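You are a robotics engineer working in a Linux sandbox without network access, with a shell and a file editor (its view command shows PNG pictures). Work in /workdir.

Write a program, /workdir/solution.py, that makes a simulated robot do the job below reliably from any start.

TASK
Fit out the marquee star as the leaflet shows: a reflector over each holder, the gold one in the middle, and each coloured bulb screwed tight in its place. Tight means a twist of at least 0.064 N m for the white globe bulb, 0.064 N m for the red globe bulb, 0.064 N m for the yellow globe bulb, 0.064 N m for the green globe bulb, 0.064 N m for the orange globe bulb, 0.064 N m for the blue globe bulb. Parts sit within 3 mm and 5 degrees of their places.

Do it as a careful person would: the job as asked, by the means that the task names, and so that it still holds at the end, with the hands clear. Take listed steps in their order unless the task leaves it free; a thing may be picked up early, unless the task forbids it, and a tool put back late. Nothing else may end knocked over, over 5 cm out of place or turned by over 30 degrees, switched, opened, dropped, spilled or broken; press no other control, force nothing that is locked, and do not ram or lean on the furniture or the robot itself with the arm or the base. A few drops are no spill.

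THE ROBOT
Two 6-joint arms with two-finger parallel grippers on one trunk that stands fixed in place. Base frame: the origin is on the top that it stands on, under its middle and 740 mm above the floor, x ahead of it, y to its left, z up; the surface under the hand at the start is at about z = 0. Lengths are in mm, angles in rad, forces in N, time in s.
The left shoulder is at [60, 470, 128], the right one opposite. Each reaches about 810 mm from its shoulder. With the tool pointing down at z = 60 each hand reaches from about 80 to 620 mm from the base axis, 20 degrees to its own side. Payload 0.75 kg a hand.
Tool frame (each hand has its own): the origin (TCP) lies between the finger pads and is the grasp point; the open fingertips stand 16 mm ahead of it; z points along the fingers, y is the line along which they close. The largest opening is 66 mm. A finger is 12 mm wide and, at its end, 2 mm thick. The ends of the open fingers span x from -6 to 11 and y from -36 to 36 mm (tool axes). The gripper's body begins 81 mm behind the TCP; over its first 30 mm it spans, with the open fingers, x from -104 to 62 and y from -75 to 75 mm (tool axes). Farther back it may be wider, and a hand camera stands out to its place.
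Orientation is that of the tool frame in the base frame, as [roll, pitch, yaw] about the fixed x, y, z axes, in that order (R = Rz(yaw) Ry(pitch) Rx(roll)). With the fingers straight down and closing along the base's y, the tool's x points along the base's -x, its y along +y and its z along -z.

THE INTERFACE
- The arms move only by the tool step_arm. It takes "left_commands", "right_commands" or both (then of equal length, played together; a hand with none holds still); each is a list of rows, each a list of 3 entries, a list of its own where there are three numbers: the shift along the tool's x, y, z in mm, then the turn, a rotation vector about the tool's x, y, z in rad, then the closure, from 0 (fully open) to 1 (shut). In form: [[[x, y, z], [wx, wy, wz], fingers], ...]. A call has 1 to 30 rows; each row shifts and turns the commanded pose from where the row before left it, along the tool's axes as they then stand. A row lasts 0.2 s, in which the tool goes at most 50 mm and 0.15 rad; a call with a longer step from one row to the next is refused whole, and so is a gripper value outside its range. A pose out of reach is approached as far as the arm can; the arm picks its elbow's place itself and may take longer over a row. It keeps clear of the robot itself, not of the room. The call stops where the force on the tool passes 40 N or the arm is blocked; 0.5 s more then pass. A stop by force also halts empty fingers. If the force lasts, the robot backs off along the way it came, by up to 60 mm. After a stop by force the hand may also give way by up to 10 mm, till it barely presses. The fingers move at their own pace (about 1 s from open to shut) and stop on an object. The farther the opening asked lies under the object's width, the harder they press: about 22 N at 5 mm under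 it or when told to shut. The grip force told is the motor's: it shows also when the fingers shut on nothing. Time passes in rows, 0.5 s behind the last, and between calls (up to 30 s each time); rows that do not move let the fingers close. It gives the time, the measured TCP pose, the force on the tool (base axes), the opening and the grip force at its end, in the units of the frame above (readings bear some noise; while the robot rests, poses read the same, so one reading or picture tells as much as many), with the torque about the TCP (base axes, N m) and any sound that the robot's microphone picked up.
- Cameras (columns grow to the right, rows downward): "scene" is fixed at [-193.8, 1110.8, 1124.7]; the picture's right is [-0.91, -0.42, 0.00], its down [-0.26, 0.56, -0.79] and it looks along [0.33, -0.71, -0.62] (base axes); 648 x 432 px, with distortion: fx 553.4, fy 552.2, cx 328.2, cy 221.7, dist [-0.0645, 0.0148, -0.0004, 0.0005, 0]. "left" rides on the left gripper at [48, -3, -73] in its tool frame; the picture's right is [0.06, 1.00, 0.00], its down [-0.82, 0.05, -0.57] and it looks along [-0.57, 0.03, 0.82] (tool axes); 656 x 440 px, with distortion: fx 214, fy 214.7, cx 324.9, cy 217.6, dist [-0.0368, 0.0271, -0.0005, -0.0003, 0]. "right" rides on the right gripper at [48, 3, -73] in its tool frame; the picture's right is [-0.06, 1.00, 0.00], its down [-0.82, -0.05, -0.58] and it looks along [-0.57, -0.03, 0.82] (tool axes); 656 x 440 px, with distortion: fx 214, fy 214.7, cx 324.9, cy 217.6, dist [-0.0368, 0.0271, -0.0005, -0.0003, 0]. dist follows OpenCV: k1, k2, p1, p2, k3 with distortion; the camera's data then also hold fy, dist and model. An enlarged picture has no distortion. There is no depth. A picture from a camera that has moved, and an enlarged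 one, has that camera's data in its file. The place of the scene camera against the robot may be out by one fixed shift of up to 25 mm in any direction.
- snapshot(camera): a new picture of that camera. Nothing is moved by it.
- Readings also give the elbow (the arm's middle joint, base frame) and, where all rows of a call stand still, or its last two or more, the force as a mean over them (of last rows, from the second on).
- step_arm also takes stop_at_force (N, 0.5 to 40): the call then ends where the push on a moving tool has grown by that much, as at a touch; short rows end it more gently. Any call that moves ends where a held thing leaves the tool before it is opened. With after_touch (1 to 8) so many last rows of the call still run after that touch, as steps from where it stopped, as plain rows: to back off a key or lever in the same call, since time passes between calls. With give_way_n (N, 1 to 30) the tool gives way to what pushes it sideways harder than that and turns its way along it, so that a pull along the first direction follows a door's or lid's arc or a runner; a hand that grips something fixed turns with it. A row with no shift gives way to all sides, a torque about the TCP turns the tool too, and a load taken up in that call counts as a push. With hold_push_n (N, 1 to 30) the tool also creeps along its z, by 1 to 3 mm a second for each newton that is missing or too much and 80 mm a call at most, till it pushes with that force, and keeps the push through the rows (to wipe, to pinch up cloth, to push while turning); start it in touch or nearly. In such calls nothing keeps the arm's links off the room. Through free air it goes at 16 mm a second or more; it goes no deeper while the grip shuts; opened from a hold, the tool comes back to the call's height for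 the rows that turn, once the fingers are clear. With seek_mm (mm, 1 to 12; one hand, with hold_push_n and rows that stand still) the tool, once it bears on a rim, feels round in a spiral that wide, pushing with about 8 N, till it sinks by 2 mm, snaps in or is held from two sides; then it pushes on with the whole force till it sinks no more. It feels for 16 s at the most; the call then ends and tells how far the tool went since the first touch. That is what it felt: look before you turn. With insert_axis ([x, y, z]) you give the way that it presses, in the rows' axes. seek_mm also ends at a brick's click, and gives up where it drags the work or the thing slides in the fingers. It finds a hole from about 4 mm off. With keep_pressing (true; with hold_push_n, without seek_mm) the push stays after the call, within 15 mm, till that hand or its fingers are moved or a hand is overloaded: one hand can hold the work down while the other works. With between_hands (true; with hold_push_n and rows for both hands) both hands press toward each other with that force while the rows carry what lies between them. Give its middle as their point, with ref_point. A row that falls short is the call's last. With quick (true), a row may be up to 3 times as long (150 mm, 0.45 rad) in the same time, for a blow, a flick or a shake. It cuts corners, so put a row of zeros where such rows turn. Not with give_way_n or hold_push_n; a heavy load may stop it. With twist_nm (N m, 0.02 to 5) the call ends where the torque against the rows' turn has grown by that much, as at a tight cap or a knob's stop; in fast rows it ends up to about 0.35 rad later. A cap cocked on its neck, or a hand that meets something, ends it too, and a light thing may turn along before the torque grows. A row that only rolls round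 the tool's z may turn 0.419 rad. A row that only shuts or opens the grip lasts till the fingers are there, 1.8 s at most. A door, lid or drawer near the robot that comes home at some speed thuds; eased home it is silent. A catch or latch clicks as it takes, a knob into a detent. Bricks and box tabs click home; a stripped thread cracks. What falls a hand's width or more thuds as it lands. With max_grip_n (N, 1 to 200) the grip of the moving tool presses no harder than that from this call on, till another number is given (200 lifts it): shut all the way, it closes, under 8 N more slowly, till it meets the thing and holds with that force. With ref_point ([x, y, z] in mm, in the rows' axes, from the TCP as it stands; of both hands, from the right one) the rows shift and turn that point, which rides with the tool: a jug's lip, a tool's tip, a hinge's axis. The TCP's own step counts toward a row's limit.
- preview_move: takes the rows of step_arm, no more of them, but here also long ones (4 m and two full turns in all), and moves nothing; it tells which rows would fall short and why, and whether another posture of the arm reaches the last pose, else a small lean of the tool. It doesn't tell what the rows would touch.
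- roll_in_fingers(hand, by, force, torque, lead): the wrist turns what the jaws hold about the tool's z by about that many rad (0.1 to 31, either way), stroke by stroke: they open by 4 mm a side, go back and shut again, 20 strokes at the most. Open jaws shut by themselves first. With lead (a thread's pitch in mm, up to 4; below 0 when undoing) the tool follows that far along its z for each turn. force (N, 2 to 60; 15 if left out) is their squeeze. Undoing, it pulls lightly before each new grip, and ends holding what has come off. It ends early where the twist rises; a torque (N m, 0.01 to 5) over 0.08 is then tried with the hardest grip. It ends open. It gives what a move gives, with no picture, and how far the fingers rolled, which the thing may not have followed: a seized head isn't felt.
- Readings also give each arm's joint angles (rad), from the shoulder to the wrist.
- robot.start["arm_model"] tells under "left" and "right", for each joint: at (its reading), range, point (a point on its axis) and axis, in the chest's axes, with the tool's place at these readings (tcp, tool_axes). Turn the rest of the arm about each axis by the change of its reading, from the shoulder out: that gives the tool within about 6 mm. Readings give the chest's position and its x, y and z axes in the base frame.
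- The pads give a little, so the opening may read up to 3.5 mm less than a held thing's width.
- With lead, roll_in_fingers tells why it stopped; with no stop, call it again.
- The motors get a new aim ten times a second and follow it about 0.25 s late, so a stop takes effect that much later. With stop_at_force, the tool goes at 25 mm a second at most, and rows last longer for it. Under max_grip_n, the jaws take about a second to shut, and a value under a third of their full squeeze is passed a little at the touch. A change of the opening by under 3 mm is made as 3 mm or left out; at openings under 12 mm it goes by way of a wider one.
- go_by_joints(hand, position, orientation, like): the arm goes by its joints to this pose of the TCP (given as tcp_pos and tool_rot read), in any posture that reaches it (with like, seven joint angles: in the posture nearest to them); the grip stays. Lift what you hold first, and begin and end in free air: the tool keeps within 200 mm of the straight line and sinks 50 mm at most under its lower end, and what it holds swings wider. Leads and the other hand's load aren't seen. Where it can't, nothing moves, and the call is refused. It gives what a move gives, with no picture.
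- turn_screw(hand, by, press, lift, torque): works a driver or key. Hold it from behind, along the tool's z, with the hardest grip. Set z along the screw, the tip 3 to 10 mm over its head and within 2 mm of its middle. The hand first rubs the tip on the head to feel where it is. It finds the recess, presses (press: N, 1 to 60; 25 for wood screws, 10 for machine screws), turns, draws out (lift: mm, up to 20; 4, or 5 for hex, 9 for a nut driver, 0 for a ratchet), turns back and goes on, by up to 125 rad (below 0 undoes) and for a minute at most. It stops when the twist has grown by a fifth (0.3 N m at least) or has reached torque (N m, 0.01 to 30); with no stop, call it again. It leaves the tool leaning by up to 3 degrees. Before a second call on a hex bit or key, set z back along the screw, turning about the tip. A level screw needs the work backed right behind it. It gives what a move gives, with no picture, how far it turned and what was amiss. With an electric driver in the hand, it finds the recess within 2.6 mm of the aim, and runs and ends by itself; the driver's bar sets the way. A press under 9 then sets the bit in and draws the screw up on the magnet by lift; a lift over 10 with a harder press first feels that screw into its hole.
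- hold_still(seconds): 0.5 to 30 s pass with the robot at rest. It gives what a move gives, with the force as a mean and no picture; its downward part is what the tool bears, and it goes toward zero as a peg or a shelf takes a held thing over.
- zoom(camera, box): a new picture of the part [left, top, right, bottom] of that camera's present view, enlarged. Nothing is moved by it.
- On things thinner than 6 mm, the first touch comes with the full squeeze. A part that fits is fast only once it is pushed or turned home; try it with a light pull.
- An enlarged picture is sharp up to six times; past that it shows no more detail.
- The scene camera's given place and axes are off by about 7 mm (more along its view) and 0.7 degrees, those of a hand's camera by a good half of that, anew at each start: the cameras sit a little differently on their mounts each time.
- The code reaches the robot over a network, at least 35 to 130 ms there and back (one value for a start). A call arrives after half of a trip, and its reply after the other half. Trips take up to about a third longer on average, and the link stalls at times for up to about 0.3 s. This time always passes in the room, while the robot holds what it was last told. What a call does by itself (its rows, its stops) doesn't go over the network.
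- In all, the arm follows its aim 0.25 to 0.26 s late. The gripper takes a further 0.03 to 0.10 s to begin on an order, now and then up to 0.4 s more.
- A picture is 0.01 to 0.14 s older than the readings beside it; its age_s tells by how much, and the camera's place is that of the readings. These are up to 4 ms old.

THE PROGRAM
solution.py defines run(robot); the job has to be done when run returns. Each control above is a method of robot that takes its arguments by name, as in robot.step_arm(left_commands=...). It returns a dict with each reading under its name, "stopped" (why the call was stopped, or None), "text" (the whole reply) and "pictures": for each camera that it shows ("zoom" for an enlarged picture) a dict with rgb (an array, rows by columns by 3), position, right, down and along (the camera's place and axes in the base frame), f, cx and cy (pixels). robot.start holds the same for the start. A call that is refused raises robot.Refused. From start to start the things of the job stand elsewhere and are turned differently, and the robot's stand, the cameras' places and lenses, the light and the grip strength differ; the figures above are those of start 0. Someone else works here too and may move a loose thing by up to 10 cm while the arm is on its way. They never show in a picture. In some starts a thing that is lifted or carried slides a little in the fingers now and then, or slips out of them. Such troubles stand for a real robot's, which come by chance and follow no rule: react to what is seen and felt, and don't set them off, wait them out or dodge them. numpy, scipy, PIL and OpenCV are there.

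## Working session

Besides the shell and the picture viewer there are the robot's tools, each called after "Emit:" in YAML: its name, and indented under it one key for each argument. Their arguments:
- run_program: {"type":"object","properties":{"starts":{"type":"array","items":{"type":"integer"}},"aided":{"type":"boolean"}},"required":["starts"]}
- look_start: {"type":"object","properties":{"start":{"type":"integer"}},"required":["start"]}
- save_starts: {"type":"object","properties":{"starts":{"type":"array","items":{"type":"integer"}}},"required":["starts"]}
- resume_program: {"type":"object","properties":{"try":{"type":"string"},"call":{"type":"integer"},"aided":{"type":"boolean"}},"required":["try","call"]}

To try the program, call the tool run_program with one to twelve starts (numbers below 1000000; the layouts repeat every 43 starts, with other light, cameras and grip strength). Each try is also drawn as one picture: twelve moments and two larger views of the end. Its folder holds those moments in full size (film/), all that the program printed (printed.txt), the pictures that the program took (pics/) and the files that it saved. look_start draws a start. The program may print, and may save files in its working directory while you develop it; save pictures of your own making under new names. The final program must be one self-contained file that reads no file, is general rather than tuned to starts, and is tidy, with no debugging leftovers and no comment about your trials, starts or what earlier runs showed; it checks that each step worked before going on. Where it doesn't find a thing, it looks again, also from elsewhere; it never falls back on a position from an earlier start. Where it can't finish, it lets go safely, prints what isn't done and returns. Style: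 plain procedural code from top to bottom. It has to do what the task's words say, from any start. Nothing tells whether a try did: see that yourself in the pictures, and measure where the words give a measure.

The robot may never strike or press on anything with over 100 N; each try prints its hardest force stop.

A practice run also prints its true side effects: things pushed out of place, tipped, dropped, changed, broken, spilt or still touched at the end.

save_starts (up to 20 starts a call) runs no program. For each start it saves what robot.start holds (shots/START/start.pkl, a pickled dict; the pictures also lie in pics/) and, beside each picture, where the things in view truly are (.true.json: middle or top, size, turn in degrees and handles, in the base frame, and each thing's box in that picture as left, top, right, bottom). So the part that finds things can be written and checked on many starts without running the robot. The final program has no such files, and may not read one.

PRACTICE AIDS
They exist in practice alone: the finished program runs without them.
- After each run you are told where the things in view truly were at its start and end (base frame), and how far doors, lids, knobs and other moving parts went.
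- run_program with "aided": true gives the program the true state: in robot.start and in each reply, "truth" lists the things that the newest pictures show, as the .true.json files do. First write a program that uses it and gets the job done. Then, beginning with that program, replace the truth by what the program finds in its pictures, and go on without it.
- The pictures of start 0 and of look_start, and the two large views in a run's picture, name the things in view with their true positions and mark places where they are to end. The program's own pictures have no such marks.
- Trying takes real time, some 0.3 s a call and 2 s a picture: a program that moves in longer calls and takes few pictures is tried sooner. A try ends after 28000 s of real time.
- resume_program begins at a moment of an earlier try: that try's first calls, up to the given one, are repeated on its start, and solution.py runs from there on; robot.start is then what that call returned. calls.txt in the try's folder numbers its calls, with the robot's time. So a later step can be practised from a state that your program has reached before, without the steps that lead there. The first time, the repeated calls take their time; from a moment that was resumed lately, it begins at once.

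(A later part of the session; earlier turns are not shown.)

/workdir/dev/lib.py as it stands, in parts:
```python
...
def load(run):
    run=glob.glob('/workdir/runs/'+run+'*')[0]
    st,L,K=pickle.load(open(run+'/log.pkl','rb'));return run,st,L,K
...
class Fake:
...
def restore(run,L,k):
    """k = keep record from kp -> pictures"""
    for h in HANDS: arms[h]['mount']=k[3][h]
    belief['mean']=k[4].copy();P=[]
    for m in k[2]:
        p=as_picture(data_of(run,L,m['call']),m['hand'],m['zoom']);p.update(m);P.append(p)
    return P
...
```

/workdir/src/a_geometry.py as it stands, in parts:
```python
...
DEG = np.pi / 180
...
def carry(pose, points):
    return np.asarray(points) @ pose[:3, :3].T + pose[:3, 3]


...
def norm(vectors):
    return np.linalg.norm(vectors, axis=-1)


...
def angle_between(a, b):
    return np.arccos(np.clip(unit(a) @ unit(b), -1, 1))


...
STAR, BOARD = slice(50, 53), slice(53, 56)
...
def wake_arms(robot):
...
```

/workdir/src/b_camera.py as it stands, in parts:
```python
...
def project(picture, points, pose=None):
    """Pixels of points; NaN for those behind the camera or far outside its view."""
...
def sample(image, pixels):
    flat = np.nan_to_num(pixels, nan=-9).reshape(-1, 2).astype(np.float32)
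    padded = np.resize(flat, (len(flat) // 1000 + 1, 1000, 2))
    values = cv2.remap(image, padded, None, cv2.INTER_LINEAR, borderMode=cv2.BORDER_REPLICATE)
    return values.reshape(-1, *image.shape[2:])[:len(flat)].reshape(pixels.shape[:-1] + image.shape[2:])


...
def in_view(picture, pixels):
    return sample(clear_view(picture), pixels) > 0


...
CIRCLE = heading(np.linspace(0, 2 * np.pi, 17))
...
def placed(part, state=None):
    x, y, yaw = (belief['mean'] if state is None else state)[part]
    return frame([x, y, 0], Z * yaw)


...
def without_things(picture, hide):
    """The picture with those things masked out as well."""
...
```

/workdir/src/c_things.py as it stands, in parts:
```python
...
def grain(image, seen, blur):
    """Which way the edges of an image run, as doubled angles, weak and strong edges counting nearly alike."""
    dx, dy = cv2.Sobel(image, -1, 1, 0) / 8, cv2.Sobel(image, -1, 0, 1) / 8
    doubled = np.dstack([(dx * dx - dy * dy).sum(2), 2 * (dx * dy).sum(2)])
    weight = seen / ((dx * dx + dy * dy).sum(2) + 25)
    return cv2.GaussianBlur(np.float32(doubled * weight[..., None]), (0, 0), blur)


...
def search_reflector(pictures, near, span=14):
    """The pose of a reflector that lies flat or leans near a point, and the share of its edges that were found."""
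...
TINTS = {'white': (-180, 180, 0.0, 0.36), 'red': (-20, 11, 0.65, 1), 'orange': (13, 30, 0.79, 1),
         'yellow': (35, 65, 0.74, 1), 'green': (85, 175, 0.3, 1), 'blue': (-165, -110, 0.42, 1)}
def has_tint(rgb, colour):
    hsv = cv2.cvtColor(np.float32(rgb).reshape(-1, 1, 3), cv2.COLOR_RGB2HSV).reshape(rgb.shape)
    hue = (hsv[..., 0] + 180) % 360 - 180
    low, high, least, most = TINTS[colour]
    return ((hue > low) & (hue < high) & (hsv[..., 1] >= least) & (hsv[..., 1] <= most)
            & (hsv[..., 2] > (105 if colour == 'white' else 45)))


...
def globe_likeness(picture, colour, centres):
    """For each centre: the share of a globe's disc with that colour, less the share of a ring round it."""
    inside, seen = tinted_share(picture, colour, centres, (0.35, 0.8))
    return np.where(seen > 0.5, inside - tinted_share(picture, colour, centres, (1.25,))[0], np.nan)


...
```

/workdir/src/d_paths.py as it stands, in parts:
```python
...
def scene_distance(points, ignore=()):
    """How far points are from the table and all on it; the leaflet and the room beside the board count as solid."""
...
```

```bash
cd /workdir; cat runs/016_start{0,14}/out.txt; cat >> src/e_search.py <<'EOF'


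def table_grid(cell, height):
    """Points of the table round the board."""
    x, y = np.mgrid[-300:300:cell, -660:520:cell]
    return carry(placed(BOARD), np.dstack([x, y, np.full(x.shape, height)]))


def steepness(picture, points):
    """A weight for how squarely from above a picture sees each point."""
    sight = picture['pose'][:3, 3] - points
    return (sight[..., 2] / norm(sight)) ** 4


def ring_places(pictures):
    """Places where edges run round in rings of a reflector's size, the clearest first."""
    cell = 1.5
    ground = table_grid(cell, 22.0)
    rows, columns = np.mgrid[-18:19, -18:19] * cell
    radius, doubled = np.hypot(rows, columns), 2 * np.arctan2(rows, columns)
    ring = ((radius > 7) & (radius < 27)) / np.maximum(radius, 1)
    ring = np.float32(ring / ring.sum())
    total, weight = 0, 0.1
    for picture in pictures:
        pixels = project(picture, ground)
        seen = in_view(without_things(picture, things), pixels)
        edges = grain(sample(picture['rgb'], pixels), seen, 0.8)
        total += steepness(picture, ground) * (cv2.filter2D(edges[..., 0], -1, ring * np.cos(doubled))
                                               + cv2.filter2D(edges[..., 1], -1, ring * np.sin(doubled)))
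        weight += steepness(picture, ground) * cv2.filter2D(np.float32(seen), -1, ring)
    score = total / weight
    peaks = (score == ndimage.maximum_filter(score, 21)) & (score > 0.15)
    return ground[peaks][np.argsort(-score[peaks])], -np.sort(-score[peaks])


def spot_globe(pictures, colour):
    """The place that looks most like a globe of that colour in all pictures, and how much."""
    centres = np.vstack([table_grid(4.0, height).reshape(-1, 3) for height in (20.0, 31.0, 43.0, 54.0)])
    total, weight = np.zeros(len(centres)), np.full(len(centres), 0.05)
    pixels = [project(picture, centres) for picture in pictures]
    tinted = np.any([has_tint(sample(picture['rgb'], at), colour) & in_view(picture, at)
                     for picture, at in zip(pictures, pixels)], 0)
    centres = centres[tinted & (scene_distance(centres, things) > 12)]
    if not len(centres):
        return None, 0
    likeness = np.array([globe_likeness(picture, colour, centres) for picture in pictures])
    weights = np.array([steepness(picture, centres) for picture in pictures]) * np.isfinite(likeness)
    score = np.nansum(likeness * weights, 0) / (weights.sum(0) + 0.05)
    return centres[score.argmax()], score.max()
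EOF
cat > t21.py <<'EOF'
exec(open('dev/lib.py').read())
import time
ims=[]
for rn in sorted(glob.glob('runs/016*')):
    run,st,L,K=load(rn[5:]);wake_arms(Fake(st))
    P=restore(run,L,K[0]);T=[t for t in K[0][5] if t[1]=='reflector'];t0=time.time()
    pl,sc=ring_places(P);o=[]
    for p,s in zip(pl[:8],sc):
        best=sorted(P,key=lambda q:-steepness(q,p)*in_view(q,project(q,p+CIRCLE*25)).mean())[:1]
        pose,sh=search_reflector(best,p,10);t=min(T,key=lambda t:norm(t[2]-p))
        o.append('%.2f/%.2f/%d/%d:%d'%(s,sh,norm(t[2]-carry(pose,-Z*8.5)),t[3],angle_between(pose[:3,2],Z)/DEG))
    print(rn[14:],*o,'%.1fs'%(time.time()-t0))
    P=restore(run,L,K[1]);o=[];t0=time.time()
    for col in TINTS:
        c,s=spot_globe(P,col);t=[t for t in K[1][5] if t[0]==col];o.append('%s %.2f/%d'%(col[0],s,norm(c-t[0][2]) if t else -1))
    print('    ',*o,'%.1fs'%(time.time()-t0))
EOF
python3 t21.py
```

```text
[22 30] world [343.99 -47.83  -0.01 365.57 -47.97  -0.01] [ 50.    -5.55 -72.83] [ 44.11   6.84 -71.71]
[24 33] -175 360 [  0.    -0.    -1.   193.22 313.3  190.  ] [ 39 117  32  51 100 166  20  96   8 102]
[26 35] 0 360 [  0.    -0.    -1.   368.57 311.61 190.  ] [ 80 160  37  54  89 177  22  96  16 102]
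[28 37] 175 360 [  0.    -0.    -1.   543.57 310.18 190.  ] [ 31  73   3  19  90 154  18  82  14 102]
[31 43] -150 -300 [   0.      0.     -1.    213.35 -347.24  190.  ] [ 69 125  31  54 152 170  17  69  65  68]
[33 44] 0 -300 [   0.      0.     -1.    364.08 -348.2   190.  ] [ 87 160  37  54 143 177  30  66  62  75]
[35 46] 150 -300 [   0.      0.     -1.    514.71 -348.86  190.  ] [ 31  76  14  22 118 149  37  71  51  68]
[37 49] 150 -510 [   0.     -0.     -1.    513.87 -558.6   190.  ] [ 42 136  24  50  99 134   7  47  28  51]
[39 50] 0 -510 [   0.     -0.     -1.    363.89 -557.76  190.  ] [ 55 160  31  54 137 187  36  84  70 102]
[41 52] -150 -510 [   0.     -0.     -1.    213.56 -557.08  190.  ] [ 41 160  31  54 127 155  15  56  68  68]
[18 23] world [350.47 -49.61  -0.01 372.08 -49.94  -0.01] [ 50.47   0.24 -75.93] [ 50.24   2.57 -79.88]
[20 26] -175 360 [  0.    -0.    -1.   198.92 310.94 190.  ] [ 61 107  28  39 104 160  37  96  12 102]
[22 28] 0 360 [  0.    -0.    -1.   375.09 309.49 190.  ] [ 85 160  38  54 105 177  42  96   6 102]
[24 30] 175 360 [  0.    -0.    -1.   549.75 308.53 190.  ] [ 36  82  22  32  87 161  42  96   6 102]
[27 36] -150 -300 [   0.      0.     -1.    220.59 -349.31  190.  ] [ 50 106  29  40 150 165  15  68  25  68]
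[29 38] 0 -300 [   0.      0.     -1.    370.18 -350.09  190.  ] [ 66 160  33  54 151 176  32  65  28  68]
[31 40] 150 -300 [   0.      0.     -1.    519.78 -351.18  190.  ] [ 12  78  10  25 137 160  28  77  45  69]
[33 42] 150 -510 [   0.     -0.     -1.    519.46 -560.65  190.  ] [ 49 140  23  54  89 137  17  48  37  51]
[35 44] 0 -510 [   0.     -0.     -1.    369.45 -559.99  190.  ] [ 54 160  26  54 116 182  60  91  45 102]
[37 45] -150 -510 [   0.     -0.     -1.    218.37 -559.72  190.  ] [ 57 160  31  54 102 143   7  51  21  51]
0 0.56/0.59/2/0:1 0.40/0.67/13/0:3 0.40/0.62/2/0:1 0.39/0.69/2/0:1 0.29/0.75/1/34:34 0.26/0.62/1/29:28 0.23/0.31/157/29:21 0.18/0.25/146/29:36 1.5s
     w 0.85/6 r 0.72/12 o 0.84/5 y 0.87/8 g 0.86/12 b 0.69/2 2.4s
11 0.61/0.59/13/0:5 0.59/0.56/3/0:4 0.58/0.51/7/0:21 0.39/0.57/2/0:3 0.38/0.49/2/0:2 0.37/0.59/1/0:1 0.23/0.27/123/0:32 0.19/0.18/52/0:43 1.4s
     w 0.87/11 r 0.76/12 o 0.78/12 y 0.86/9 g 0.85/4 b 0.72/12 2.1s
14 0.60/0.86/3/0:0 0.42/0.74/2/0:0 0.40/0.81/3/0:1 0.38/0.72/2/0:1 0.36/0.68/3/27:27 0.26/0.79/2/34:33 0.24/0.29/109/27:25 0.17/0.30/80/0:34 1.3s
     w 0.97/12 r 0.74/7 o 0.75/8 y 0.89/5 g 0.82/4 b 0.70/9 2.1s
20 0.57/0.58/11/0:5 0.40/0.55/2/0:1 0.39/0.63/2/0:2 0.35/0.55/1/0:1 0.32/0.78/1/29:27 0.30/0.62/1/34:31 0.24/0.35/119/34:27 0.19/0.25/137/34:24 1.3s
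     w 0.79/10 r 0.78/7 o 0.80/8 y 0.88/5 g 0.72/14 b 0.69/9 2.0s
26 0.59/0.67/2/0:1 0.57/0.63/2/0:4 0.41/0.62/1/0:1 0.40/0.70/16/0:4 0.38/0.64/2/0:1 0.28/0.81/1/31:30 0.26/0.32/123/0:25 0.21/0.46/128/0:42 1.3s
     w 0.85/4 r 0.43/8 o 0.76/12 y 0.88/7 g 0.81/3 b 0.49/8 2.1s
29 0.55/0.62/14/0:4 0.46/0.77/2/24:24 0.42/0.77/3/0:1 0.40/0.67/2/0:1 0.36/0.73/1/0:1 0.35/0.75/1/0:1 0.21/0.33/91/24:43 0.19/0.30/134/0:42 1.3s
     w 0.81/0 r 0.75/7 o 0.92/6 y 0.88/12 g 0.90/12 b 0.70/12 2.1s
5 0.60/0.70/11/0:4 0.56/0.63/11/0:5 0.55/0.64/12/0:6 0.40/0.64/2/0:1 0.38/0.67/12/0:2 0.27/0.86/2/43:42 0.21/0.29/123/0:27 0.19/0.31/49/0:22 1.3s
     w 0.85/4 r 0.68/7 o 0.80/3 y 0.85/9 g 0.80/12 b 0.67/14 2.0s
6 0.59/0.55/14/0:3 0.57/0.60/14/0:6 0.41/0.60/1/0:2 0.39/0.63/1/0:1 0.39/0.63/2/0:2 0.31/0.62/2/30:28 0.18/0.32/109/30:25 0.18/0.26/94/30:33 1.3s
     w 0.86/1 r 0.68/7 o 0.56/8 y 0.91/8 g 0.76/3 b 0.78/12 2.0s
7 0.61/0.54/7/0:19 0.57/0.50/13/0:0 0.40/0.57/1/0:2 0.39/0.71/1/26:25 0.39/0.59/1/0:1 0.24/0.68/2/29:28 0.23/0.33/129/0:27 0.18/0.27/66/0:41 1.3s
     w 0.92/12 r 0.69/12 o 0.81/8 y 0.85/-1 g 0.84/12 b 0.77/10 2.3s
9 0.59/0.72/2/0:0 0.56/0.73/2/0:3 0.38/0.78/1/0:1 0.35/0.78/1/0:1 0.31/0.78/1/27:25 0.27/0.76/6/27:26 0.22/0.30/125/0:26 0.21/0.26/133/0:33 1.3s
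     w 0.89/14 r 0.75/7 o 0.73/7 y 0.88/8 g 0.89/12 b 0.68/12 2.2s
```

```bash
cd /workdir && ls && wc -l src/*.py dev/*.py && cat build.sh && cat src/a_geometry.py
```

```text
__pycache__
all.pkl
all2.pkl
build.sh
dev
leaf.py
mont.py
pics
runs
shots
solution.py
src
start0
t1.py
t10.py
t11.py
t12.py
t13.py
t14.py
t15.py
t16.py
t17.py
t18.py
t19.py
t2.py
t20.py
t21.py
t3.py
t4.py
t5.py
t6.py
t7.py
t8.py
t9.py
tr.py
tr2.py
v1.py
  320 src/a_geometry.py
  346 src/b_camera.py
  204 src/c_things.py
  145 src/d_paths.py
   89 src/e_search.py
   46 dev/base.py
  106 dev/cal.py
   15 dev/common.py
   17 dev/e1.py
   15 dev/e2.py
   66 dev/e3.py
   13 dev/e4.py
   22 dev/e5.py
    9 dev/e6.py
   33 dev/harness.py
   16 dev/kin0.py
   36 dev/lib.py
 1498 total
#!/bin/bash
# build.sh files... -> solution.py (dev build with harness)
cat "$@" dev/harness.py > solution.py
python3 -m py_compile solution.py
import cv2
import numpy as np
from scipy import ndimage
from scipy.spatial.transform import Rotation

HANDS = ('left', 'right')
X, Y, Z = np.eye(3)
DEG = np.pi / 180
FIFTH = 72 * DEG


# ---------------------------------------------------------------- geometry

def frame(position=(0, 0, 0), rotvec=(0, 0, 0)):
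    pose = np.eye(4)
    pose[:3, :3] = cv2.Rodrigues(np.array(rotvec, float))[0]
    pose[:3, 3] = position
    return pose


def turn(axis, angle):
    return frame(rotvec=axis * angle)


def inverse(pose):
    return np.linalg.inv(pose)


def carry(pose, points):
    return np.asarray(points) @ pose[:3, :3].T + pose[:3, 3]


def rotvec_of(pose):
    return Rotation.from_matrix(pose[:3, :3]).as_rotvec()


def norm(vectors):
    return np.linalg.norm(vectors, axis=-1)


def unit(vectors):
    return vectors / (norm(vectors)[..., None] + 1e-12)


def heading(angle):
    return np.stack([np.cos(angle), np.sin(angle), np.zeros_like(angle)], -1)


def angle_between(a, b):
    return np.arccos(np.clip(unit(a) @ unit(b), -1, 1))


def swing(a, b):
    """The shortest turn that takes direction a to direction b."""
    return turn(unit(np.cross(a, b)), angle_between(a, b))


def tool_pose(position, yaw=0.0, lean=0.0):
    """Fingers down; with lean > 0 they point toward the heading yaw and the camera dips."""
    return frame(position, Z * yaw) @ turn(Y, np.pi - lean)


def lines(starts, ends, count, margin=0.06):
    share = np.linspace(margin, 1 - margin, count)[:, None]
    return starts[:, None] * (1 - share) + ends[:, None] * share


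# ---------------------------------------------------------------- the arms

SHOULDER = {'left': np.array([60, 470, 127.8]), 'right': np.array([60, -470, 127.8])}
UPPER_ARM, FOREARM, HAND_LENGTH = 305.87, 300.0, 199.8
OPEN = 66.0
LOWEST = np.array([-2.6, -1.3, 0.4, -2.2, 0.25, -2.97])
HIGHEST = np.array([2.6, 1.35, 2.75, 2.2, 2.12, 2.97])

# The joints are soft: how far an aim has to lead its joint against friction, how far the joint
# sags per N m of load, and by how much its resting place scatters (rad).
STICTION = np.array([2.5, 19.0, 7.5, 1.2, 3.2, 3.0]) * 1e-3
SAG = np.array([2.95, 1.6, 14.0, 7.0]) * 1e-3
SCATTER = np.array([1.3, 2.5, 3.0, 1.8, 2.2, 2.2]) * 1e-3

# One estimate holds all that the pictures correct. Per arm: joint offsets, droop under gravity,
# base shift, tool shift and turn, and joint slack, which holds only near the present posture.
# Then x, y and yaw of the star and of the board.
OFFSET, DROOP, BASE, TOOL, SLACK = slice(0, 6), slice(6, 10), slice(10, 13), slice(13, 19), slice(19, 25)
ARM = {'left': slice(0, 25), 'right': slice(25, 50)}
STAR, BOARD = slice(50, 53), slice(53, 56)
SLACK_SPREAD = np.array([0.12, 0.12, 0.15, 0.3, 0.3, 0.3]) * DEG
ARM_SPREAD = np.r_[np.full(6, 2.5 * DEG), np.array([0.4, 0.5, 1.0, 1.0]) * DEG, np.full(3, 1.5),
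                   np.full(3, 1.0), np.full(3, 0.4 * DEG), SLACK_SPREAD]

belief = {}
arms = {}


def links(hand, q):
    """Frames of the shoulder, the elbow, the wrist and the tool."""
    shoulder = frame(SHOULDER[hand], Z * q[0]) @ turn(Y, q[1])
    elbow = shoulder @ frame(Z * UPPER_ARM, Y * q[2])
    wrist = elbow @ frame(Z * FOREARM, Z * q[3]) @ turn(Y, q[4])
    return shoulder, elbow, wrist, wrist @ frame(Z * HAND_LENGTH, Z * q[5])


def joints_of(hand, pose):
    wrist = pose[:3, 3] - HAND_LENGTH * pose[:3, 2] - SHOULDER[hand]
    bend = np.arccos(np.clip((wrist @ wrist - UPPER_ARM ** 2 - FOREARM ** 2) / (2 * UPPER_ARM * FOREARM), -1, 1))
    yaw = np.arctan2(wrist[1], wrist[0])
    pitch = (np.arctan2(np.hypot(wrist[0], wrist[1]), wrist[2])
             - np.arctan2(FOREARM * np.sin(bend), UPPER_ARM + FOREARM * np.cos(bend)))
    rest = (turn(Z, yaw) @ turn(Y, pitch + bend))[:3, :3].T @ pose[:3, :3]
    return np.array([yaw, pitch, bend, np.arctan2(rest[1, 2], rest[0, 2]), np.arccos(np.clip(rest[2, 2], -1, 1)),
                     np.arctan2(rest[2, 1], -rest[2, 0])])


def gravity_torques(hand, q):
    """Rough load (N m) on the shoulder, elbow, forearm roll and wrist pitch."""
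    shoulder, elbow, wrist, tool = links(hand, q)
    weights = np.array([carry(shoulder, Z * 150), carry(elbow, Z * 150), carry(tool, [-10, 0, -120])])
    joints = ((shoulder, 1, 0), (elbow, 1, 1), (elbow, 2, 2), (wrist, 1, 2))
    return np.array([0.009 * np.cross(link[:3, axis], Z) @ (weights[first:] - link[:3, 3]).sum(0)
                     for link, axis, first in joints])


def joint_errors(errors, torques):
    total = errors[OFFSET] + errors[SLACK]
    total[1:5] += errors[DROOP] * torques
    return total


def true_pose(hand, q=None, state=None, torques=None):
    """Where the tool really is at the joint readings q."""
    q = arms[hand]['q'] if q is None else q
    errors = (belief['mean'] if state is None else state)[ARM[hand]]
    torques = gravity_torques(hand, q) if torques is None else torques
    tool = links(hand, q + joint_errors(errors, torques))[3]
    return frame(errors[BASE]) @ tool @ frame(*errors[TOOL].reshape(2, 3))


def readings_for(hand, pose):
    """The joint readings at which the tool really is at this pose."""
    errors = belief['mean'][ARM[hand]]
    q = joints_of(hand, frame(-errors[BASE]) @ pose @ inverse(frame(*errors[TOOL].reshape(2, 3))))
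    return q - joint_errors(errors, gravity_torques(hand, q - errors[OFFSET]))


def joint_room(q):
    """How far a posture is from the limits and the singular postures; negative beyond them."""
    return np.minimum(q - LOWEST, HIGHEST - q).min()


def read_pose(reply, hand):
    return frame(reply[hand + '_tcp_pos'], Rotation.from_euler('xyz', reply[hand + '_tool_rot']).as_rotvec())


def note(reply):
    """Takes over the readings of a reply. What is known of the slack fades as an arm travels."""
    for hand in HANDS:
        arm = arms[hand]
        q = joints_of(hand, read_pose(reply, hand))
        kept = np.exp(-np.abs(q - arm.get('q', q)) @ [2, 2, 2, 1, 1, 0.5])
        fade = np.ones(len(belief['mean']))
        fade[ARM[hand]][SLACK] = kept
        fresh = np.zeros(len(fade))
        fresh[ARM[hand]][SLACK] = (1 - kept ** 2) * SLACK_SPREAD ** 2
        belief['mean'] = belief['mean'] * fade
        belief['cov'] = belief['cov'] * np.outer(fade, fade) + np.diag(fresh)
        arm.update(q=q, reply=reply, width=reply[hand + '_grip_width'])
    return reply


def sag_at(hand, q):
    return arms[hand]['drag'][:, 0] - np.r_[0, SAG * gravity_torques(hand, q), 0]


def forget_aim(hand):
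    """After a call that moved the aim by itself, the aim is taken to be where the arm is."""
    arm = arms[hand]
    arm['drag'][:, 0] = 0
    arm['aim'] = arm['q'] + sag_at(hand, arm['q'])
    arm['drag_cov'][:, 0, 0] += STICTION ** 2


def anchor(robot, hand):
    """Sets the arm's aim to a known pose; only in free air."""
    arm = arms[hand]
    forget_aim(hand)
    pose = links(hand, arm['aim'])[3]
    note(robot.go_by_joints(hand=hand, position=pose[:3, 3].tolist(), like=list(arm['reply'][hand + '_joint angles']),
                            orientation=Rotation.from_matrix(pose[:3, :3]).as_euler('xyz').tolist()))


def pieces(hand, a, b, step):
    """The way between two postures, cut so that no piece shifts or turns the tool by too much."""
    postures = np.linspace(a, b, 5)
    poses = [links(hand, q)[3] for q in postures]
    moves = [inverse(p) @ r for p, r in zip(poses, poses[1:])]
    count = max(max(norm(m[:3, 3]) / step, norm(rotvec_of(m)) * 320 / step) for m in moves) * 4
    return np.linspace(a, b, int(count) + 2)[1:]


def send(robot, hand, aims, **options):
    """Sends joint aims as rows; returns why the arm was stopped, or None."""
    arm = arms[hand]
    aims = [q for a, b in zip([arm['aim']] + aims, aims) for q in pieces(hand, a, b, 45)]
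    poses = [links(hand, q)[3] for q in [arm['aim']] + aims]
    moves = [inverse(a) @ b for a, b in zip(poses, poses[1:])]
    rows = [[move[:3, 3].tolist(), rotvec_of(move).tolist(), arm['closure']] for move in moves]
    arm['aim'] = aims[-1]
    for first in range(0, len(rows), 30):
        reply = note(robot.step_arm(**{hand + '_commands': rows[first:first + 30]}, **options))
        if reply['stopped']:
            forget_aim(hand)
            return reply['stopped']
    return None


def drive(robot, hand, postures, step=35, learn=True, **options):
    """Takes the joints through these readings, each aim leading its joint by what sag and friction take.

    A joint that is not to move gets no lead, so that its friction holds it firmly."""
    arm = arms[hand]
    band = arm['drag'][:, 1].copy()
    q, aims = arm['q'], []
    lead = np.clip(arm['aim'] - q - sag_at(hand, q), -band, band) * np.any(np.array(postures) != q, 0)
    for posture in postures:
        for goal in pieces(hand, q, posture, step):
            lead = np.clip(lead + (goal - q) * band * 1500, -band, band)
            aims.append(goal + sag_at(hand, goal) + lead)
            q = goal
    distance = np.abs(q - arm['q']).sum()
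    stopped = send(robot, hand, aims, **options)
    if learn and not stopped:
        if np.abs(q - arm['q']).max() > 0.1:
            forget_aim(hand)
        else:
            learn_drag(arm, lead / band, q - arm['q'], distance)
    return stopped


def learn_drag(arm, sense, shortfall, distance):
    """A small Kalman filter per joint for its remaining sag and its friction."""
    for j in range(6):
        cov = arm['drag_cov'][j]
        cov += np.diag([2.0 * min(distance + 0.15, 1.0), 0.03]) * SCATTER[j] ** 2
        if abs(sense[j]) > 0.99:
            seen = np.array([1, sense[j]])
            gain = cov @ seen / (seen @ cov @ seen + SCATTER[j] ** 2)
            arm['drag'][j] += gain * shortfall[j]
            arm['drag'][j, 1] = np.clip(arm['drag'][j, 1], 0.6 * STICTION[j], 1.5 * STICTION[j])
            cov -= np.outer(gain, seen @ cov)


def slide(robot, hand, goal, step=12, **options):
    """Moves the tool in a straight line."""
    start = true_pose(hand)
    move = inverse(start) @ goal
    count = int(max(norm(move[:3, 3]) / step, norm(rotvec_of(move)) / 0.1)) + 1
    poses = [start @ frame(move[:3, 3] * s, rotvec_of(move) * s) for s in np.arange(1, count + 1) / count]
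    return drive(robot, hand, [readings_for(hand, pose) for pose in poses], **options)


def miss(hand, goal, point=(0, 0, 0)):
    return carry(goal, point) - carry(true_pose(hand), point)


def final_steps(hand, goal, point):
    """The turns of the shoulder and of the wrist that take a point of the tool to its goal, and what each shifts."""
    q, here = arms[hand]['q'], carry(true_pose(hand), point)
    joints = np.eye(6)[[1, 3, 4]]
    slopes = np.array([(carry(true_pose(hand, q + 1e-3 * joint), point) - here) * 1e3 for joint in joints])
    amounts = np.linalg.solve(slopes.T, carry(goal, point) - here)
    return amounts[0] * joints[0], amounts[1:] @ joints[1:], amounts[1:] @ slopes[1:]


def steer(robot, hand, goal, point, within=0.3):
    """Steers with the wrist, whose steps are fine, until the shoulder alone will take a point to its goal."""
    for _ in range(6):
        _, wrist, shift = final_steps(hand, goal, point)
        if norm(shift) < within:
            return True
        if drive(robot, hand, [arms[hand]['q'] + wrist]):
            return False
    return norm(final_steps(hand, goal, point)[2]) < 2 * within


def sink(robot, hand, goal, point, **options):
    """Moves the shoulder alone, so that a point of the tool comes to the height of its goal."""
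    return drive(robot, hand, [arms[hand]['q'] + final_steps(hand, goal, point)[0]], **options)


def settle(robot, hand, goal, point=(0, 0, 0), within=0.6):
    """Corrects the place of a point that rides with the tool."""
    for _ in range(3):
        error = miss(hand, goal, point)
        if norm(error[:2]) > 3.5:
            slide(robot, hand, goal)
        elif abs(error[2]) > 2:
            sink(robot, hand, goal, point)
    return steer(robot, hand, goal, point, within) and abs(miss(hand, goal, point)[2]) < 4


def set_grip(robot, hand, width, **options):
    arms[hand]['closure'] = float(np.clip(1 - width / OPEN, 0, 1))
    note(robot.step_arm(**{hand + '_commands': [[[0, 0, 0], [0, 0, 0], arms[hand]['closure']]]}, **options))
    return arms[hand]['width']


def wake_arms(robot):
    belief['mean'] = np.zeros(56)
    belief['cov'] = np.diag(np.r_[ARM_SPREAD, ARM_SPREAD, [500, 500, 1] * 2] ** 2)
    for hand in HANDS:
        side = 1 if hand == 'right' else -1
        lens = Rotation.from_euler('xyz', [-35.12, 0, 90 + 3.4 * side], degrees=True).as_rotvec()
        arms[hand] = {'closure': 0.0, 'held': None, 'mount': frame([48, 3 * side, -73], lens),
                      'drag': np.stack([np.zeros(6), STICTION], 1),
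                      'drag_cov': np.array([np.eye(2) * 0.02 * s ** 2 for s in STICTION])}
    note(robot.start)
    for hand in HANDS:
        anchor(robot, hand)
        arms[hand]['drag_cov'][:, 0, 0] = SCATTER ** 2
```

```bash
cd /workdir && cat src/b_camera.py
```

```text
# ---------------------------------------------------------------- pictures and edges

# The three edges that outline a finger, as corners in the tool frame with the gripper open.
FINGER = np.array([[13.45, 47.35, -11.2], [8.4, 33.26, 16.7], [-1.6, 33.0, 15.7], [-20.27, 38.22, -35.2]])


def as_picture(data, hand, zoom=1.0):
    arm = arms[hand]
    return {'hand': hand, 'q': arm['q'], 'width': arm['width'], 'zoom': zoom,
            'rgb': cv2.GaussianBlur(data['rgb'].astype(np.float32), (0, 0), 0.6 + 0.1 * zoom) + 1,
            'f': np.array([data['f'], data.get('fy', data['f'])]), 'centre': np.array([data['cx'], data['cy']]) - 0.5,
            'dist': np.array(data.get('dist', np.zeros(5)), float), 'pose': true_pose(hand) @ arm['mount']}


def snap(robot, hand):
    return as_picture(robot.snapshot(camera=hand)['pictures'][hand], hand)


def enlarge(robot, picture, point, radius):
    """An enlarged picture of what lies within radius of a point of the picture just taken."""
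    height, width = picture['rgb'].shape[:2]
    middle = np.nan_to_num(project(picture, point))
    half = np.clip(radius * picture['f'][0] / norm(point - picture['pose'][:3, 3]), 45, 160) * np.array([1.48, 1])
    middle = np.clip(middle, half, [width, height] - half)
    box = np.r_[middle - half, middle + half].round().astype(int).tolist()
    data = robot.zoom(camera=picture['hand'], box=box)['pictures']['zoom']
    return as_picture(data, picture['hand'], data['f'] / picture['f'][0])


def project(picture, points, pose=None):
    """Pixels of points; NaN for those behind the camera or far outside its view."""
    pose = picture['pose'] if pose is None else pose
    local = (points - pose[:3, 3]) @ pose[:3, :3]
    depth = np.where(local[..., 2] > 0.4 * norm(local), local[..., 2], np.nan)
    x, y = local[..., 0] / depth, local[..., 1] / depth
    k1, k2, p1, p2 = picture['dist'][:4]
    r2 = x * x + y * y
    radial = 1 + r2 * (k1 + r2 * k2)
    return np.stack([x * radial + 2 * p1 * x * y + p2 * (r2 + 2 * x * x),
                     y * radial + p1 * (r2 + 2 * y * y) + 2 * p2 * x * y], -1) * picture['f'] + picture['centre']


def sample(image, pixels):
    flat = np.nan_to_num(pixels, nan=-9).reshape(-1, 2).astype(np.float32)
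    padded = np.resize(flat, (len(flat) // 1000 + 1, 1000, 2))
    values = cv2.remap(image, padded, None, cv2.INTER_LINEAR, borderMode=cv2.BORDER_REPLICATE)
    return values.reshape(-1, *image.shape[2:])[:len(flat)].reshape(pixels.shape[:-1] + image.shape[2:])


def finger_corners(width):
    corners = FINGER - Y * (OPEN - min(width, OPEN)) / 2
    return np.array([corners, corners[::-1] * [1, -1, 1]])


def clear_view(picture):
    """A mask of the pixels that the hand's own fingers do not cover."""
    if 'clear' not in picture:
        mask = np.ones(picture['rgb'].shape[:2], np.uint8)
        right, left = project(picture, finger_corners(picture['width']), arms[picture['hand']]['mount'])
        for (far, tip, heel, low), side in ((right, 1), (left[::-1], -1)):
            outline = [far, tip, heel, low + 3 * (low - heel), [side * 9000, 9000], [side * 9000, far[1] - 150]]
            cv2.fillPoly(mask, [np.int32(outline)], 0)
        mask[[0, -1]] = mask[:, [0, -1]] = 0
        picture['clear'] = cv2.erode(mask, np.ones((3, 3), np.uint8), iterations=int(2 + picture['zoom']))
    return picture['clear']


def in_view(picture, pixels):
    return sample(clear_view(picture), pixels) > 0


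def is_white(rgb):
    return (rgb.min(-1) > 0.55 * rgb.max(-1)) & (rgb[..., 1] > 80)


def is_red(rgb):
    return (rgb[..., 0] > 1.6 * rgb[..., 1]) & (rgb[..., 1] < 1.6 * rgb[..., 2]) & (rgb[..., 0] > 35)


def is_wood(rgb):
    return (rgb[..., 0] > 1.45 * rgb[..., 2]) & (rgb[..., 0] < 1.8 * rgb[..., 1]) & (rgb[..., 1] > 1.1 * rgb[..., 2])


def is_mat(rgb):
    return (rgb[..., 0] < 1.25 * rgb[..., 2]) & (rgb[..., 2] < 1.6 * rgb[..., 0]) & (rgb.max(-1) < 150)


# Kinds of edge: from the colours inside and outside and the slope across, its strength and whether it is one.
def star_edge(inner, outer, slope):
    return -slope[..., 1], is_white(inner) & is_red(outer)


def holder_edge(inner, outer, slope):
    return slope[..., 0], (inner.max(-1) < 70) & (outer[..., 0] > 2 * inner[..., 0]) & ~is_red(inner)


def mat_edge(inner, outer, slope):
    return slope[..., 0], is_mat(inner) & is_wood(outer)


def rack_edge(inner, outer, slope):
    return -slope[..., 0], is_wood(inner) & is_mat(outer)


def hole_edge(inner, outer, slope):
    return slope[..., 0], is_wood(outer) & (inner[..., 0] < 0.75 * outer[..., 0])


def finger_edge(inner, outer, slope):
    return slope.mean(-1), inner.max(-1) < 110


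def any_edge(inner, outer, slope):
    return norm(slope) / 1.7, True


def curve_normals(pixels):
    """Outward normals of curves that run counter-clockwise round their inside."""
    along = np.gradient(pixels, axis=-2)
    return unit(np.stack([-along[..., 1], along[..., 0]], -1))


def find_edges(picture, kind, pixels, normals, reach):
    """For each pixel, how far along its normal the edge lies; NaN where there is none."""
    side = int(4 + picture['zoom'])
    count = int(2 * reach) + 1
    steps = np.arange(-count - side, count + side + 1) * 0.5
    places = pixels[:, None] + steps[:, None] * normals[:, None]
    profile = ndimage.gaussian_filter1d(sample(picture['rgb'], places), 1.0, axis=1)
    slope = np.gradient(profile, 0.5, axis=1)[:, side:-side]
    strength, fitting = kind(profile[:, :-2 * side], profile[:, 2 * side:], slope)
    if kind is not finger_edge:
        fitting = fitting & in_view(picture, places[:, side:-side])
    before, here, after = strength[:, :-2], strength[:, 1:-1], strength[:, 2:]
    steps = steps[side + 1:-side - 1]
    peaks = (here > before) & (here >= after) & (here > 2.0) & fitting[:, 1:-1]
    scores = peaks * np.sqrt(np.abs(here)) * np.exp(-(steps / reach) ** 2)
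    best = np.arange(len(pixels)), scores.argmax(1)
    fine = 0.25 * (before - after)[best] / np.minimum((before - 2 * here + after)[best], -1e-6)
    return np.where(scores[best] > 0, steps[best[1]] + fine, np.nan)


def fit_edges(model, mean, cov, reaches, start=None):
    """Moves a model's curves onto the edges in its pictures, held back by a prior.

    model(x) lists (picture, kind of edge, curves in pixels). Returns x, its covariance and,
    per entry, how many points lie on an edge and how many are in view."""
    values, vectors = np.linalg.eigh(cov)
    root = vectors * np.sqrt(np.maximum(values, 1e-14))
    v = np.zeros(len(mean)) if start is None else np.linalg.solve(root, start - mean)

    def all_pixels(entries):
        return np.concatenate([curves.reshape(-1, 2) for _, _, curves in entries])

    for reach in reaches:
        entries = model(mean + root @ v)
        normals = [curve_normals(curves).reshape(-1, 2) for _, _, curves in entries]
        gaps, scales, shown = [], [], []
        for (picture, kind, curves), normal in zip(entries, normals):
            pixels, scale = curves.reshape(-1, 2), picture['zoom'] ** (0.5 if reach < 3 else 1)
            seen = np.isfinite(normal[:, 0]) & (kind is finger_edge or in_view(picture, pixels))
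            gap = np.full(len(pixels), np.nan)
            if seen.any():
                gap[seen] = find_edges(picture, kind, pixels[seen], normal[seen], reach * scale)
            gaps.append(gap)
            scales.append(np.full(len(gap), scale))
            shown.append(seen.sum())
        here, normals, scales = all_pixels(entries), np.concatenate(normals), np.concatenate(scales)
        slopes = np.stack([((all_pixels(model(mean + root @ v + 1e-4 * column)) - here) * normals).sum(1) * 1e4
                           for column in root.T], 1) / scales[:, None]
        gap = np.concatenate(gaps) / scales
        used = np.isfinite(gap) & np.isfinite(slopes).all(1)
        gap, slopes, step = np.where(used, gap, 0), np.where(used[:, None], slopes, 0), np.zeros(len(v))
        for spread in reach * np.array([1.0, 0.5, 0.3, 0.2, 0.2]):
            weights = used / (1 + ((gap - slopes @ step) / spread) ** 2) ** 1.5 / (2 * spread) ** 2
            information = slopes.T @ (slopes * weights[:, None]) + np.eye(len(v))
            step = np.linalg.solve(information, slopes.T @ (weights * gap) - v)
        v = v + step
    close = np.split(used & (np.abs(gap - slopes @ step) < 0.7), np.cumsum([len(g) for g in gaps])[:-1])
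    counts = np.array([[part.sum() for part in close], shown]).T
    return mean + root @ v, root @ np.linalg.inv(information) @ root.T, counts


def calibrate_mount(hand, pictures):
    """Finds where the camera sits on the gripper from the outline of the open fingers."""
    picture = dict(pictures[0], rgb=np.max([p['rgb'] for p in pictures], 0))
    corners = finger_corners(OPEN)
    edges = lines(corners[:, :-1].reshape(-1, 3), corners[:, 1:].reshape(-1, 3), 12, 0.15)
    mount = arms[hand]['mount']
    normals = curve_normals(project(picture, edges, mount))
    shifts = np.mgrid[-14:15, -14:15, -14:15:2].reshape(3, -1).T
    pixels = project(picture, edges[:, ::2] - shifts[:, None, None], mount)
    light = ndimage.gaussian_filter(np.log(picture['rgb'].mean(2) + 15), 1.3)
    contrast = sample(light, pixels + 2 * normals[:, ::2]) - sample(light, pixels - 2 * normals[:, ::2])
    start = np.r_[shifts[np.clip(contrast, -0.3, 0.5).sum((1, 2)).argmax()], 0, 0, 0]

    def moved(x):
        return frame(x[:3]) @ mount @ frame(rotvec=x[3:])

    x, _, counts = fit_edges(lambda x: [(picture, finger_edge, project(picture, edges, moved(x)))], np.zeros(6),
                             np.diag(np.r_[[6.0] * 3, [0.35 * DEG] * 3] ** 2), (4, 2.5, 1.5, 1.5), start)
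    arms[hand]['mount'] = moved(x)
    for picture in pictures:
        picture.pop('clear', None)
    return counts[0, 0] > 0.5 * counts[0, 1]


# ---------------------------------------------------------------- the star and the board

FACE_Z, RIM_Z, HOLDER_Z, MAT_Z, RACK_Z = 36.8, 40.7, 51.7, 11.2, 26.0
HOLDER_RADIUS, RACK_HOLE_RADIUS = 9.8, 6.3

# In the star's frame x points to the hanger. Holder 0 is the middle one, the others run counter-clockwise.
STAR_CORNERS = heading(np.arange(10) * 36 * DEG) * np.array([146.0, 74.0] * 5)[:, None]
HOLDERS = np.vstack([np.zeros(3), heading(np.arange(5) * FIFTH) * 81.8]) + Z * HOLDER_Z

SQUARE = np.array([[1, -1, 0], [1, 1, 0], [-1, 1, 0], [-1, -1, 0]])
BOARD_FROM_STAR = np.array([21.7, 0, 0])
MAT_HALF, RACK_HALF = np.array([154, 364, 0]), np.array([124.7, 16.75, 0])
RACKS = np.array([[0, -214.7, 0], [0, -319.7, 0]])
RACK_HOLES = (RACKS[:, None] + np.outer([-95, 0, 95], X)).reshape(-1, 3) + Z * RACK_Z
CIRCLE = heading(np.linspace(0, 2 * np.pi, 17))

# The loose parts: each a dict with kind, colour and pose, whose z is the part's axis.
things = []


def placed(part, state=None):
    x, y, yaw = (belief['mean'] if state is None else state)[part]
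    return frame([x, y, 0], Z * yaw)


def wall_edges(corners, eye, z_from_inside, z_from_outside, count):
    """The outline of a low wall: its foot or its top, by the side that the camera is on."""
    ends = np.roll(corners, -1, 0)
    inside = np.cross(ends - corners, eye - corners)[:, 2] > 0
    return lines(corners, ends, count) + np.where(inside, z_from_inside, z_from_outside)[:, None, None] * Z


def landmarks(picture, camera, state):
    on_star, on_board = inverse(placed(STAR, state)) @ camera, inverse(placed(BOARD, state)) @ camera
    away = HOLDERS - on_star[:3, 3]
    far_halves = heading(np.arctan2(away[:, 1], away[:, 0])[:, None] + np.linspace(-1.5, 1.5, 9))
    racks = [wall_edges(rack + SQUARE * RACK_HALF, on_board[:3, 3], RACK_Z, MAT_Z, 12) for rack in RACKS]
    curves = ((star_edge, on_star, wall_edges(STAR_CORNERS, on_star[:3, 3], FACE_Z, RIM_Z, 16)),
              (holder_edge, on_star, HOLDERS[:, None] + HOLDER_RADIUS * far_halves),
              (mat_edge, on_board, wall_edges(SQUARE * MAT_HALF, on_board[:3, 3], MAT_Z, MAT_Z, 50)),
              (rack_edge, on_board, np.concatenate(racks)),
              (hole_edge, on_board, RACK_HOLES[:, None] + RACK_HOLE_RADIUS * CIRCLE))
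    return [(picture, kind, project(picture, points, pose)) for kind, pose, points in curves]


def without_things(picture, hide):
    """The picture with those things masked out as well."""
    mask = clear_view(picture).copy()
    for thing in hide:
        for points in body_of(thing):
            pixels = project(picture, carry(thing['pose'], points))
            if np.isfinite(pixels).all():
                cv2.fillConvexPoly(mask, cv2.convexHull(np.int32(pixels.round())), 0)
    return dict(picture, clear=mask)


def locate(pictures, reaches=(9, 4, 2, 1.5), kinds=5, star_at=None):
    """Corrects the estimate by the landmarks in pictures of one posture; returns the counts of edge points."""
    hand, q = pictures[0]['hand'], pictures[0]['q']
    torques = gravity_torques(hand, q)
    cov = belief['cov'].copy()
    cov[ARM[hand], ARM[hand]][SLACK, SLACK] += np.diag(SLACK_SPREAD ** 2) * 0.2
    cov[STAR, STAR] += np.diag([0.1, 0.1, 0.0005]) ** 2
    free = np.r_[ARM[hand], STAR, BOARD]
    prior = cov[np.ix_(free, free)]
    masked = [without_things(picture, things) for picture in pictures]

    def model(x):
        state = belief['mean'].copy()
        state[free] = x
        camera = true_pose(hand, q, state, torques) @ arms[hand]['mount']
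        return [entry for picture in masked for entry in landmarks(picture, camera, state)[:kinds]]

    start = belief['mean'].copy()
    if star_at is not None:
        start[STAR] = star_at
    x, posterior, counts = fit_edges(model, belief['mean'][free], prior, reaches, start[free])
    gain = np.linalg.solve(prior, cov[free]).T
    belief['mean'] = belief['mean'] + gain @ (x - belief['mean'][free])
    cov -= gain @ (prior - posterior) @ gain.T
    belief['cov'] = (cov + cov.T) / 2
    for picture in pictures:
        picture['pose'] = true_pose(hand, q) @ arms[hand]['mount']
    return counts.reshape(len(pictures), kinds, 2).sum(0)


def search_star(picture):
    """The x, y and yaw (but for fifths of a turn) at which a white star with a red rim fits best."""
    cell, corner = 3.0, np.array([-50.0, -600.0])
    ground = np.dstack([*(np.mgrid[:300, :400] * cell + corner[:, None, None]), np.full((300, 400), FACE_Z)])
    pixels = project(picture, ground)
    colours, seen = sample(picture['rgb'], pixels), in_view(picture, pixels)
    white, red = np.float32(is_white(colours) & seen), np.float32(is_red(colours) & seen)
    best = (-np.inf,)
    for yaw in np.arange(0, 72, 4) * DEG:
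        shape = np.zeros((121, 121), np.uint8)
        cv2.fillPoly(shape, [np.int32(carry(turn(Z, yaw), STAR_CORNERS)[:, 1::-1] / cell + 60.5)], 1)
        rim = np.float32(cv2.dilate(shape, np.ones((3, 3), np.uint8), iterations=4) - shape)
        score = cv2.filter2D(white, -1, shape - 2 * rim) + cv2.filter2D(red, -1, rim - shape)
        at = np.unravel_index(score.argmax(), score.shape)
        best = max(best, (score[at], *(np.array(at) * cell + corner), yaw))
    return np.array(best[1:])


def catch_star(picture, spread):
    """Searches a picture for the star, which may lie off its believed place by spread (mm, mm, rad)."""
    before = {key: value.copy() for key, value in belief.items()}
    picture['pose'] = true_pose(picture['hand'], picture['q']) @ arms[picture['hand']]['mount']
    spot = search_star(picture)
    spot[2] += np.round((belief['mean'][STAR][2] - spot[2]) / FIFTH) * FIFTH
    belief['cov'][STAR, STAR] += np.diag(spread) ** 2
    found, shown = locate([picture], (20, 10, 5, 2, 1.5), 1, spot)[0]
    if found < max(70, 0.7 * shown):
        belief.update(before)
        return False
    return True


def find_hanger(picture):
    """Turns the star's frame to the point with the hanger's black mark; tells whether the picture shows it."""
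    spots = np.array([[r, side, FACE_Z] for r in (120, 124, 128, 132) for side in (-1.5, 1.5)])
    pixels = project(picture, np.array([carry(placed(STAR) @ turn(Z, k * FIFTH), spots) for k in range(5)]))
    light = np.log(sample(picture['rgb'], pixels)[..., 1]).mean(1)
    light[~in_view(picture, pixels).all(1)] = np.inf
    darkest, second, _, fourth, _ = np.sort(light)
    if np.isinf(fourth) or second - darkest < 0.3:
        return False
    belief['mean'][STAR][2] += light.argmin() * FIFTH
    return True


def expect_board():
    """Looks for the board under the star from now on."""
    belief['mean'][BOARD] = belief['mean'][STAR] + placed(STAR)[:3, :3] @ BOARD_FROM_STAR
    belief['cov'][BOARD] = belief['cov'][STAR]
    belief['cov'][:, BOARD] = belief['cov'][:, STAR]
    belief['cov'][BOARD, BOARD] += np.diag([10, 10, 0.03]) ** 2
```

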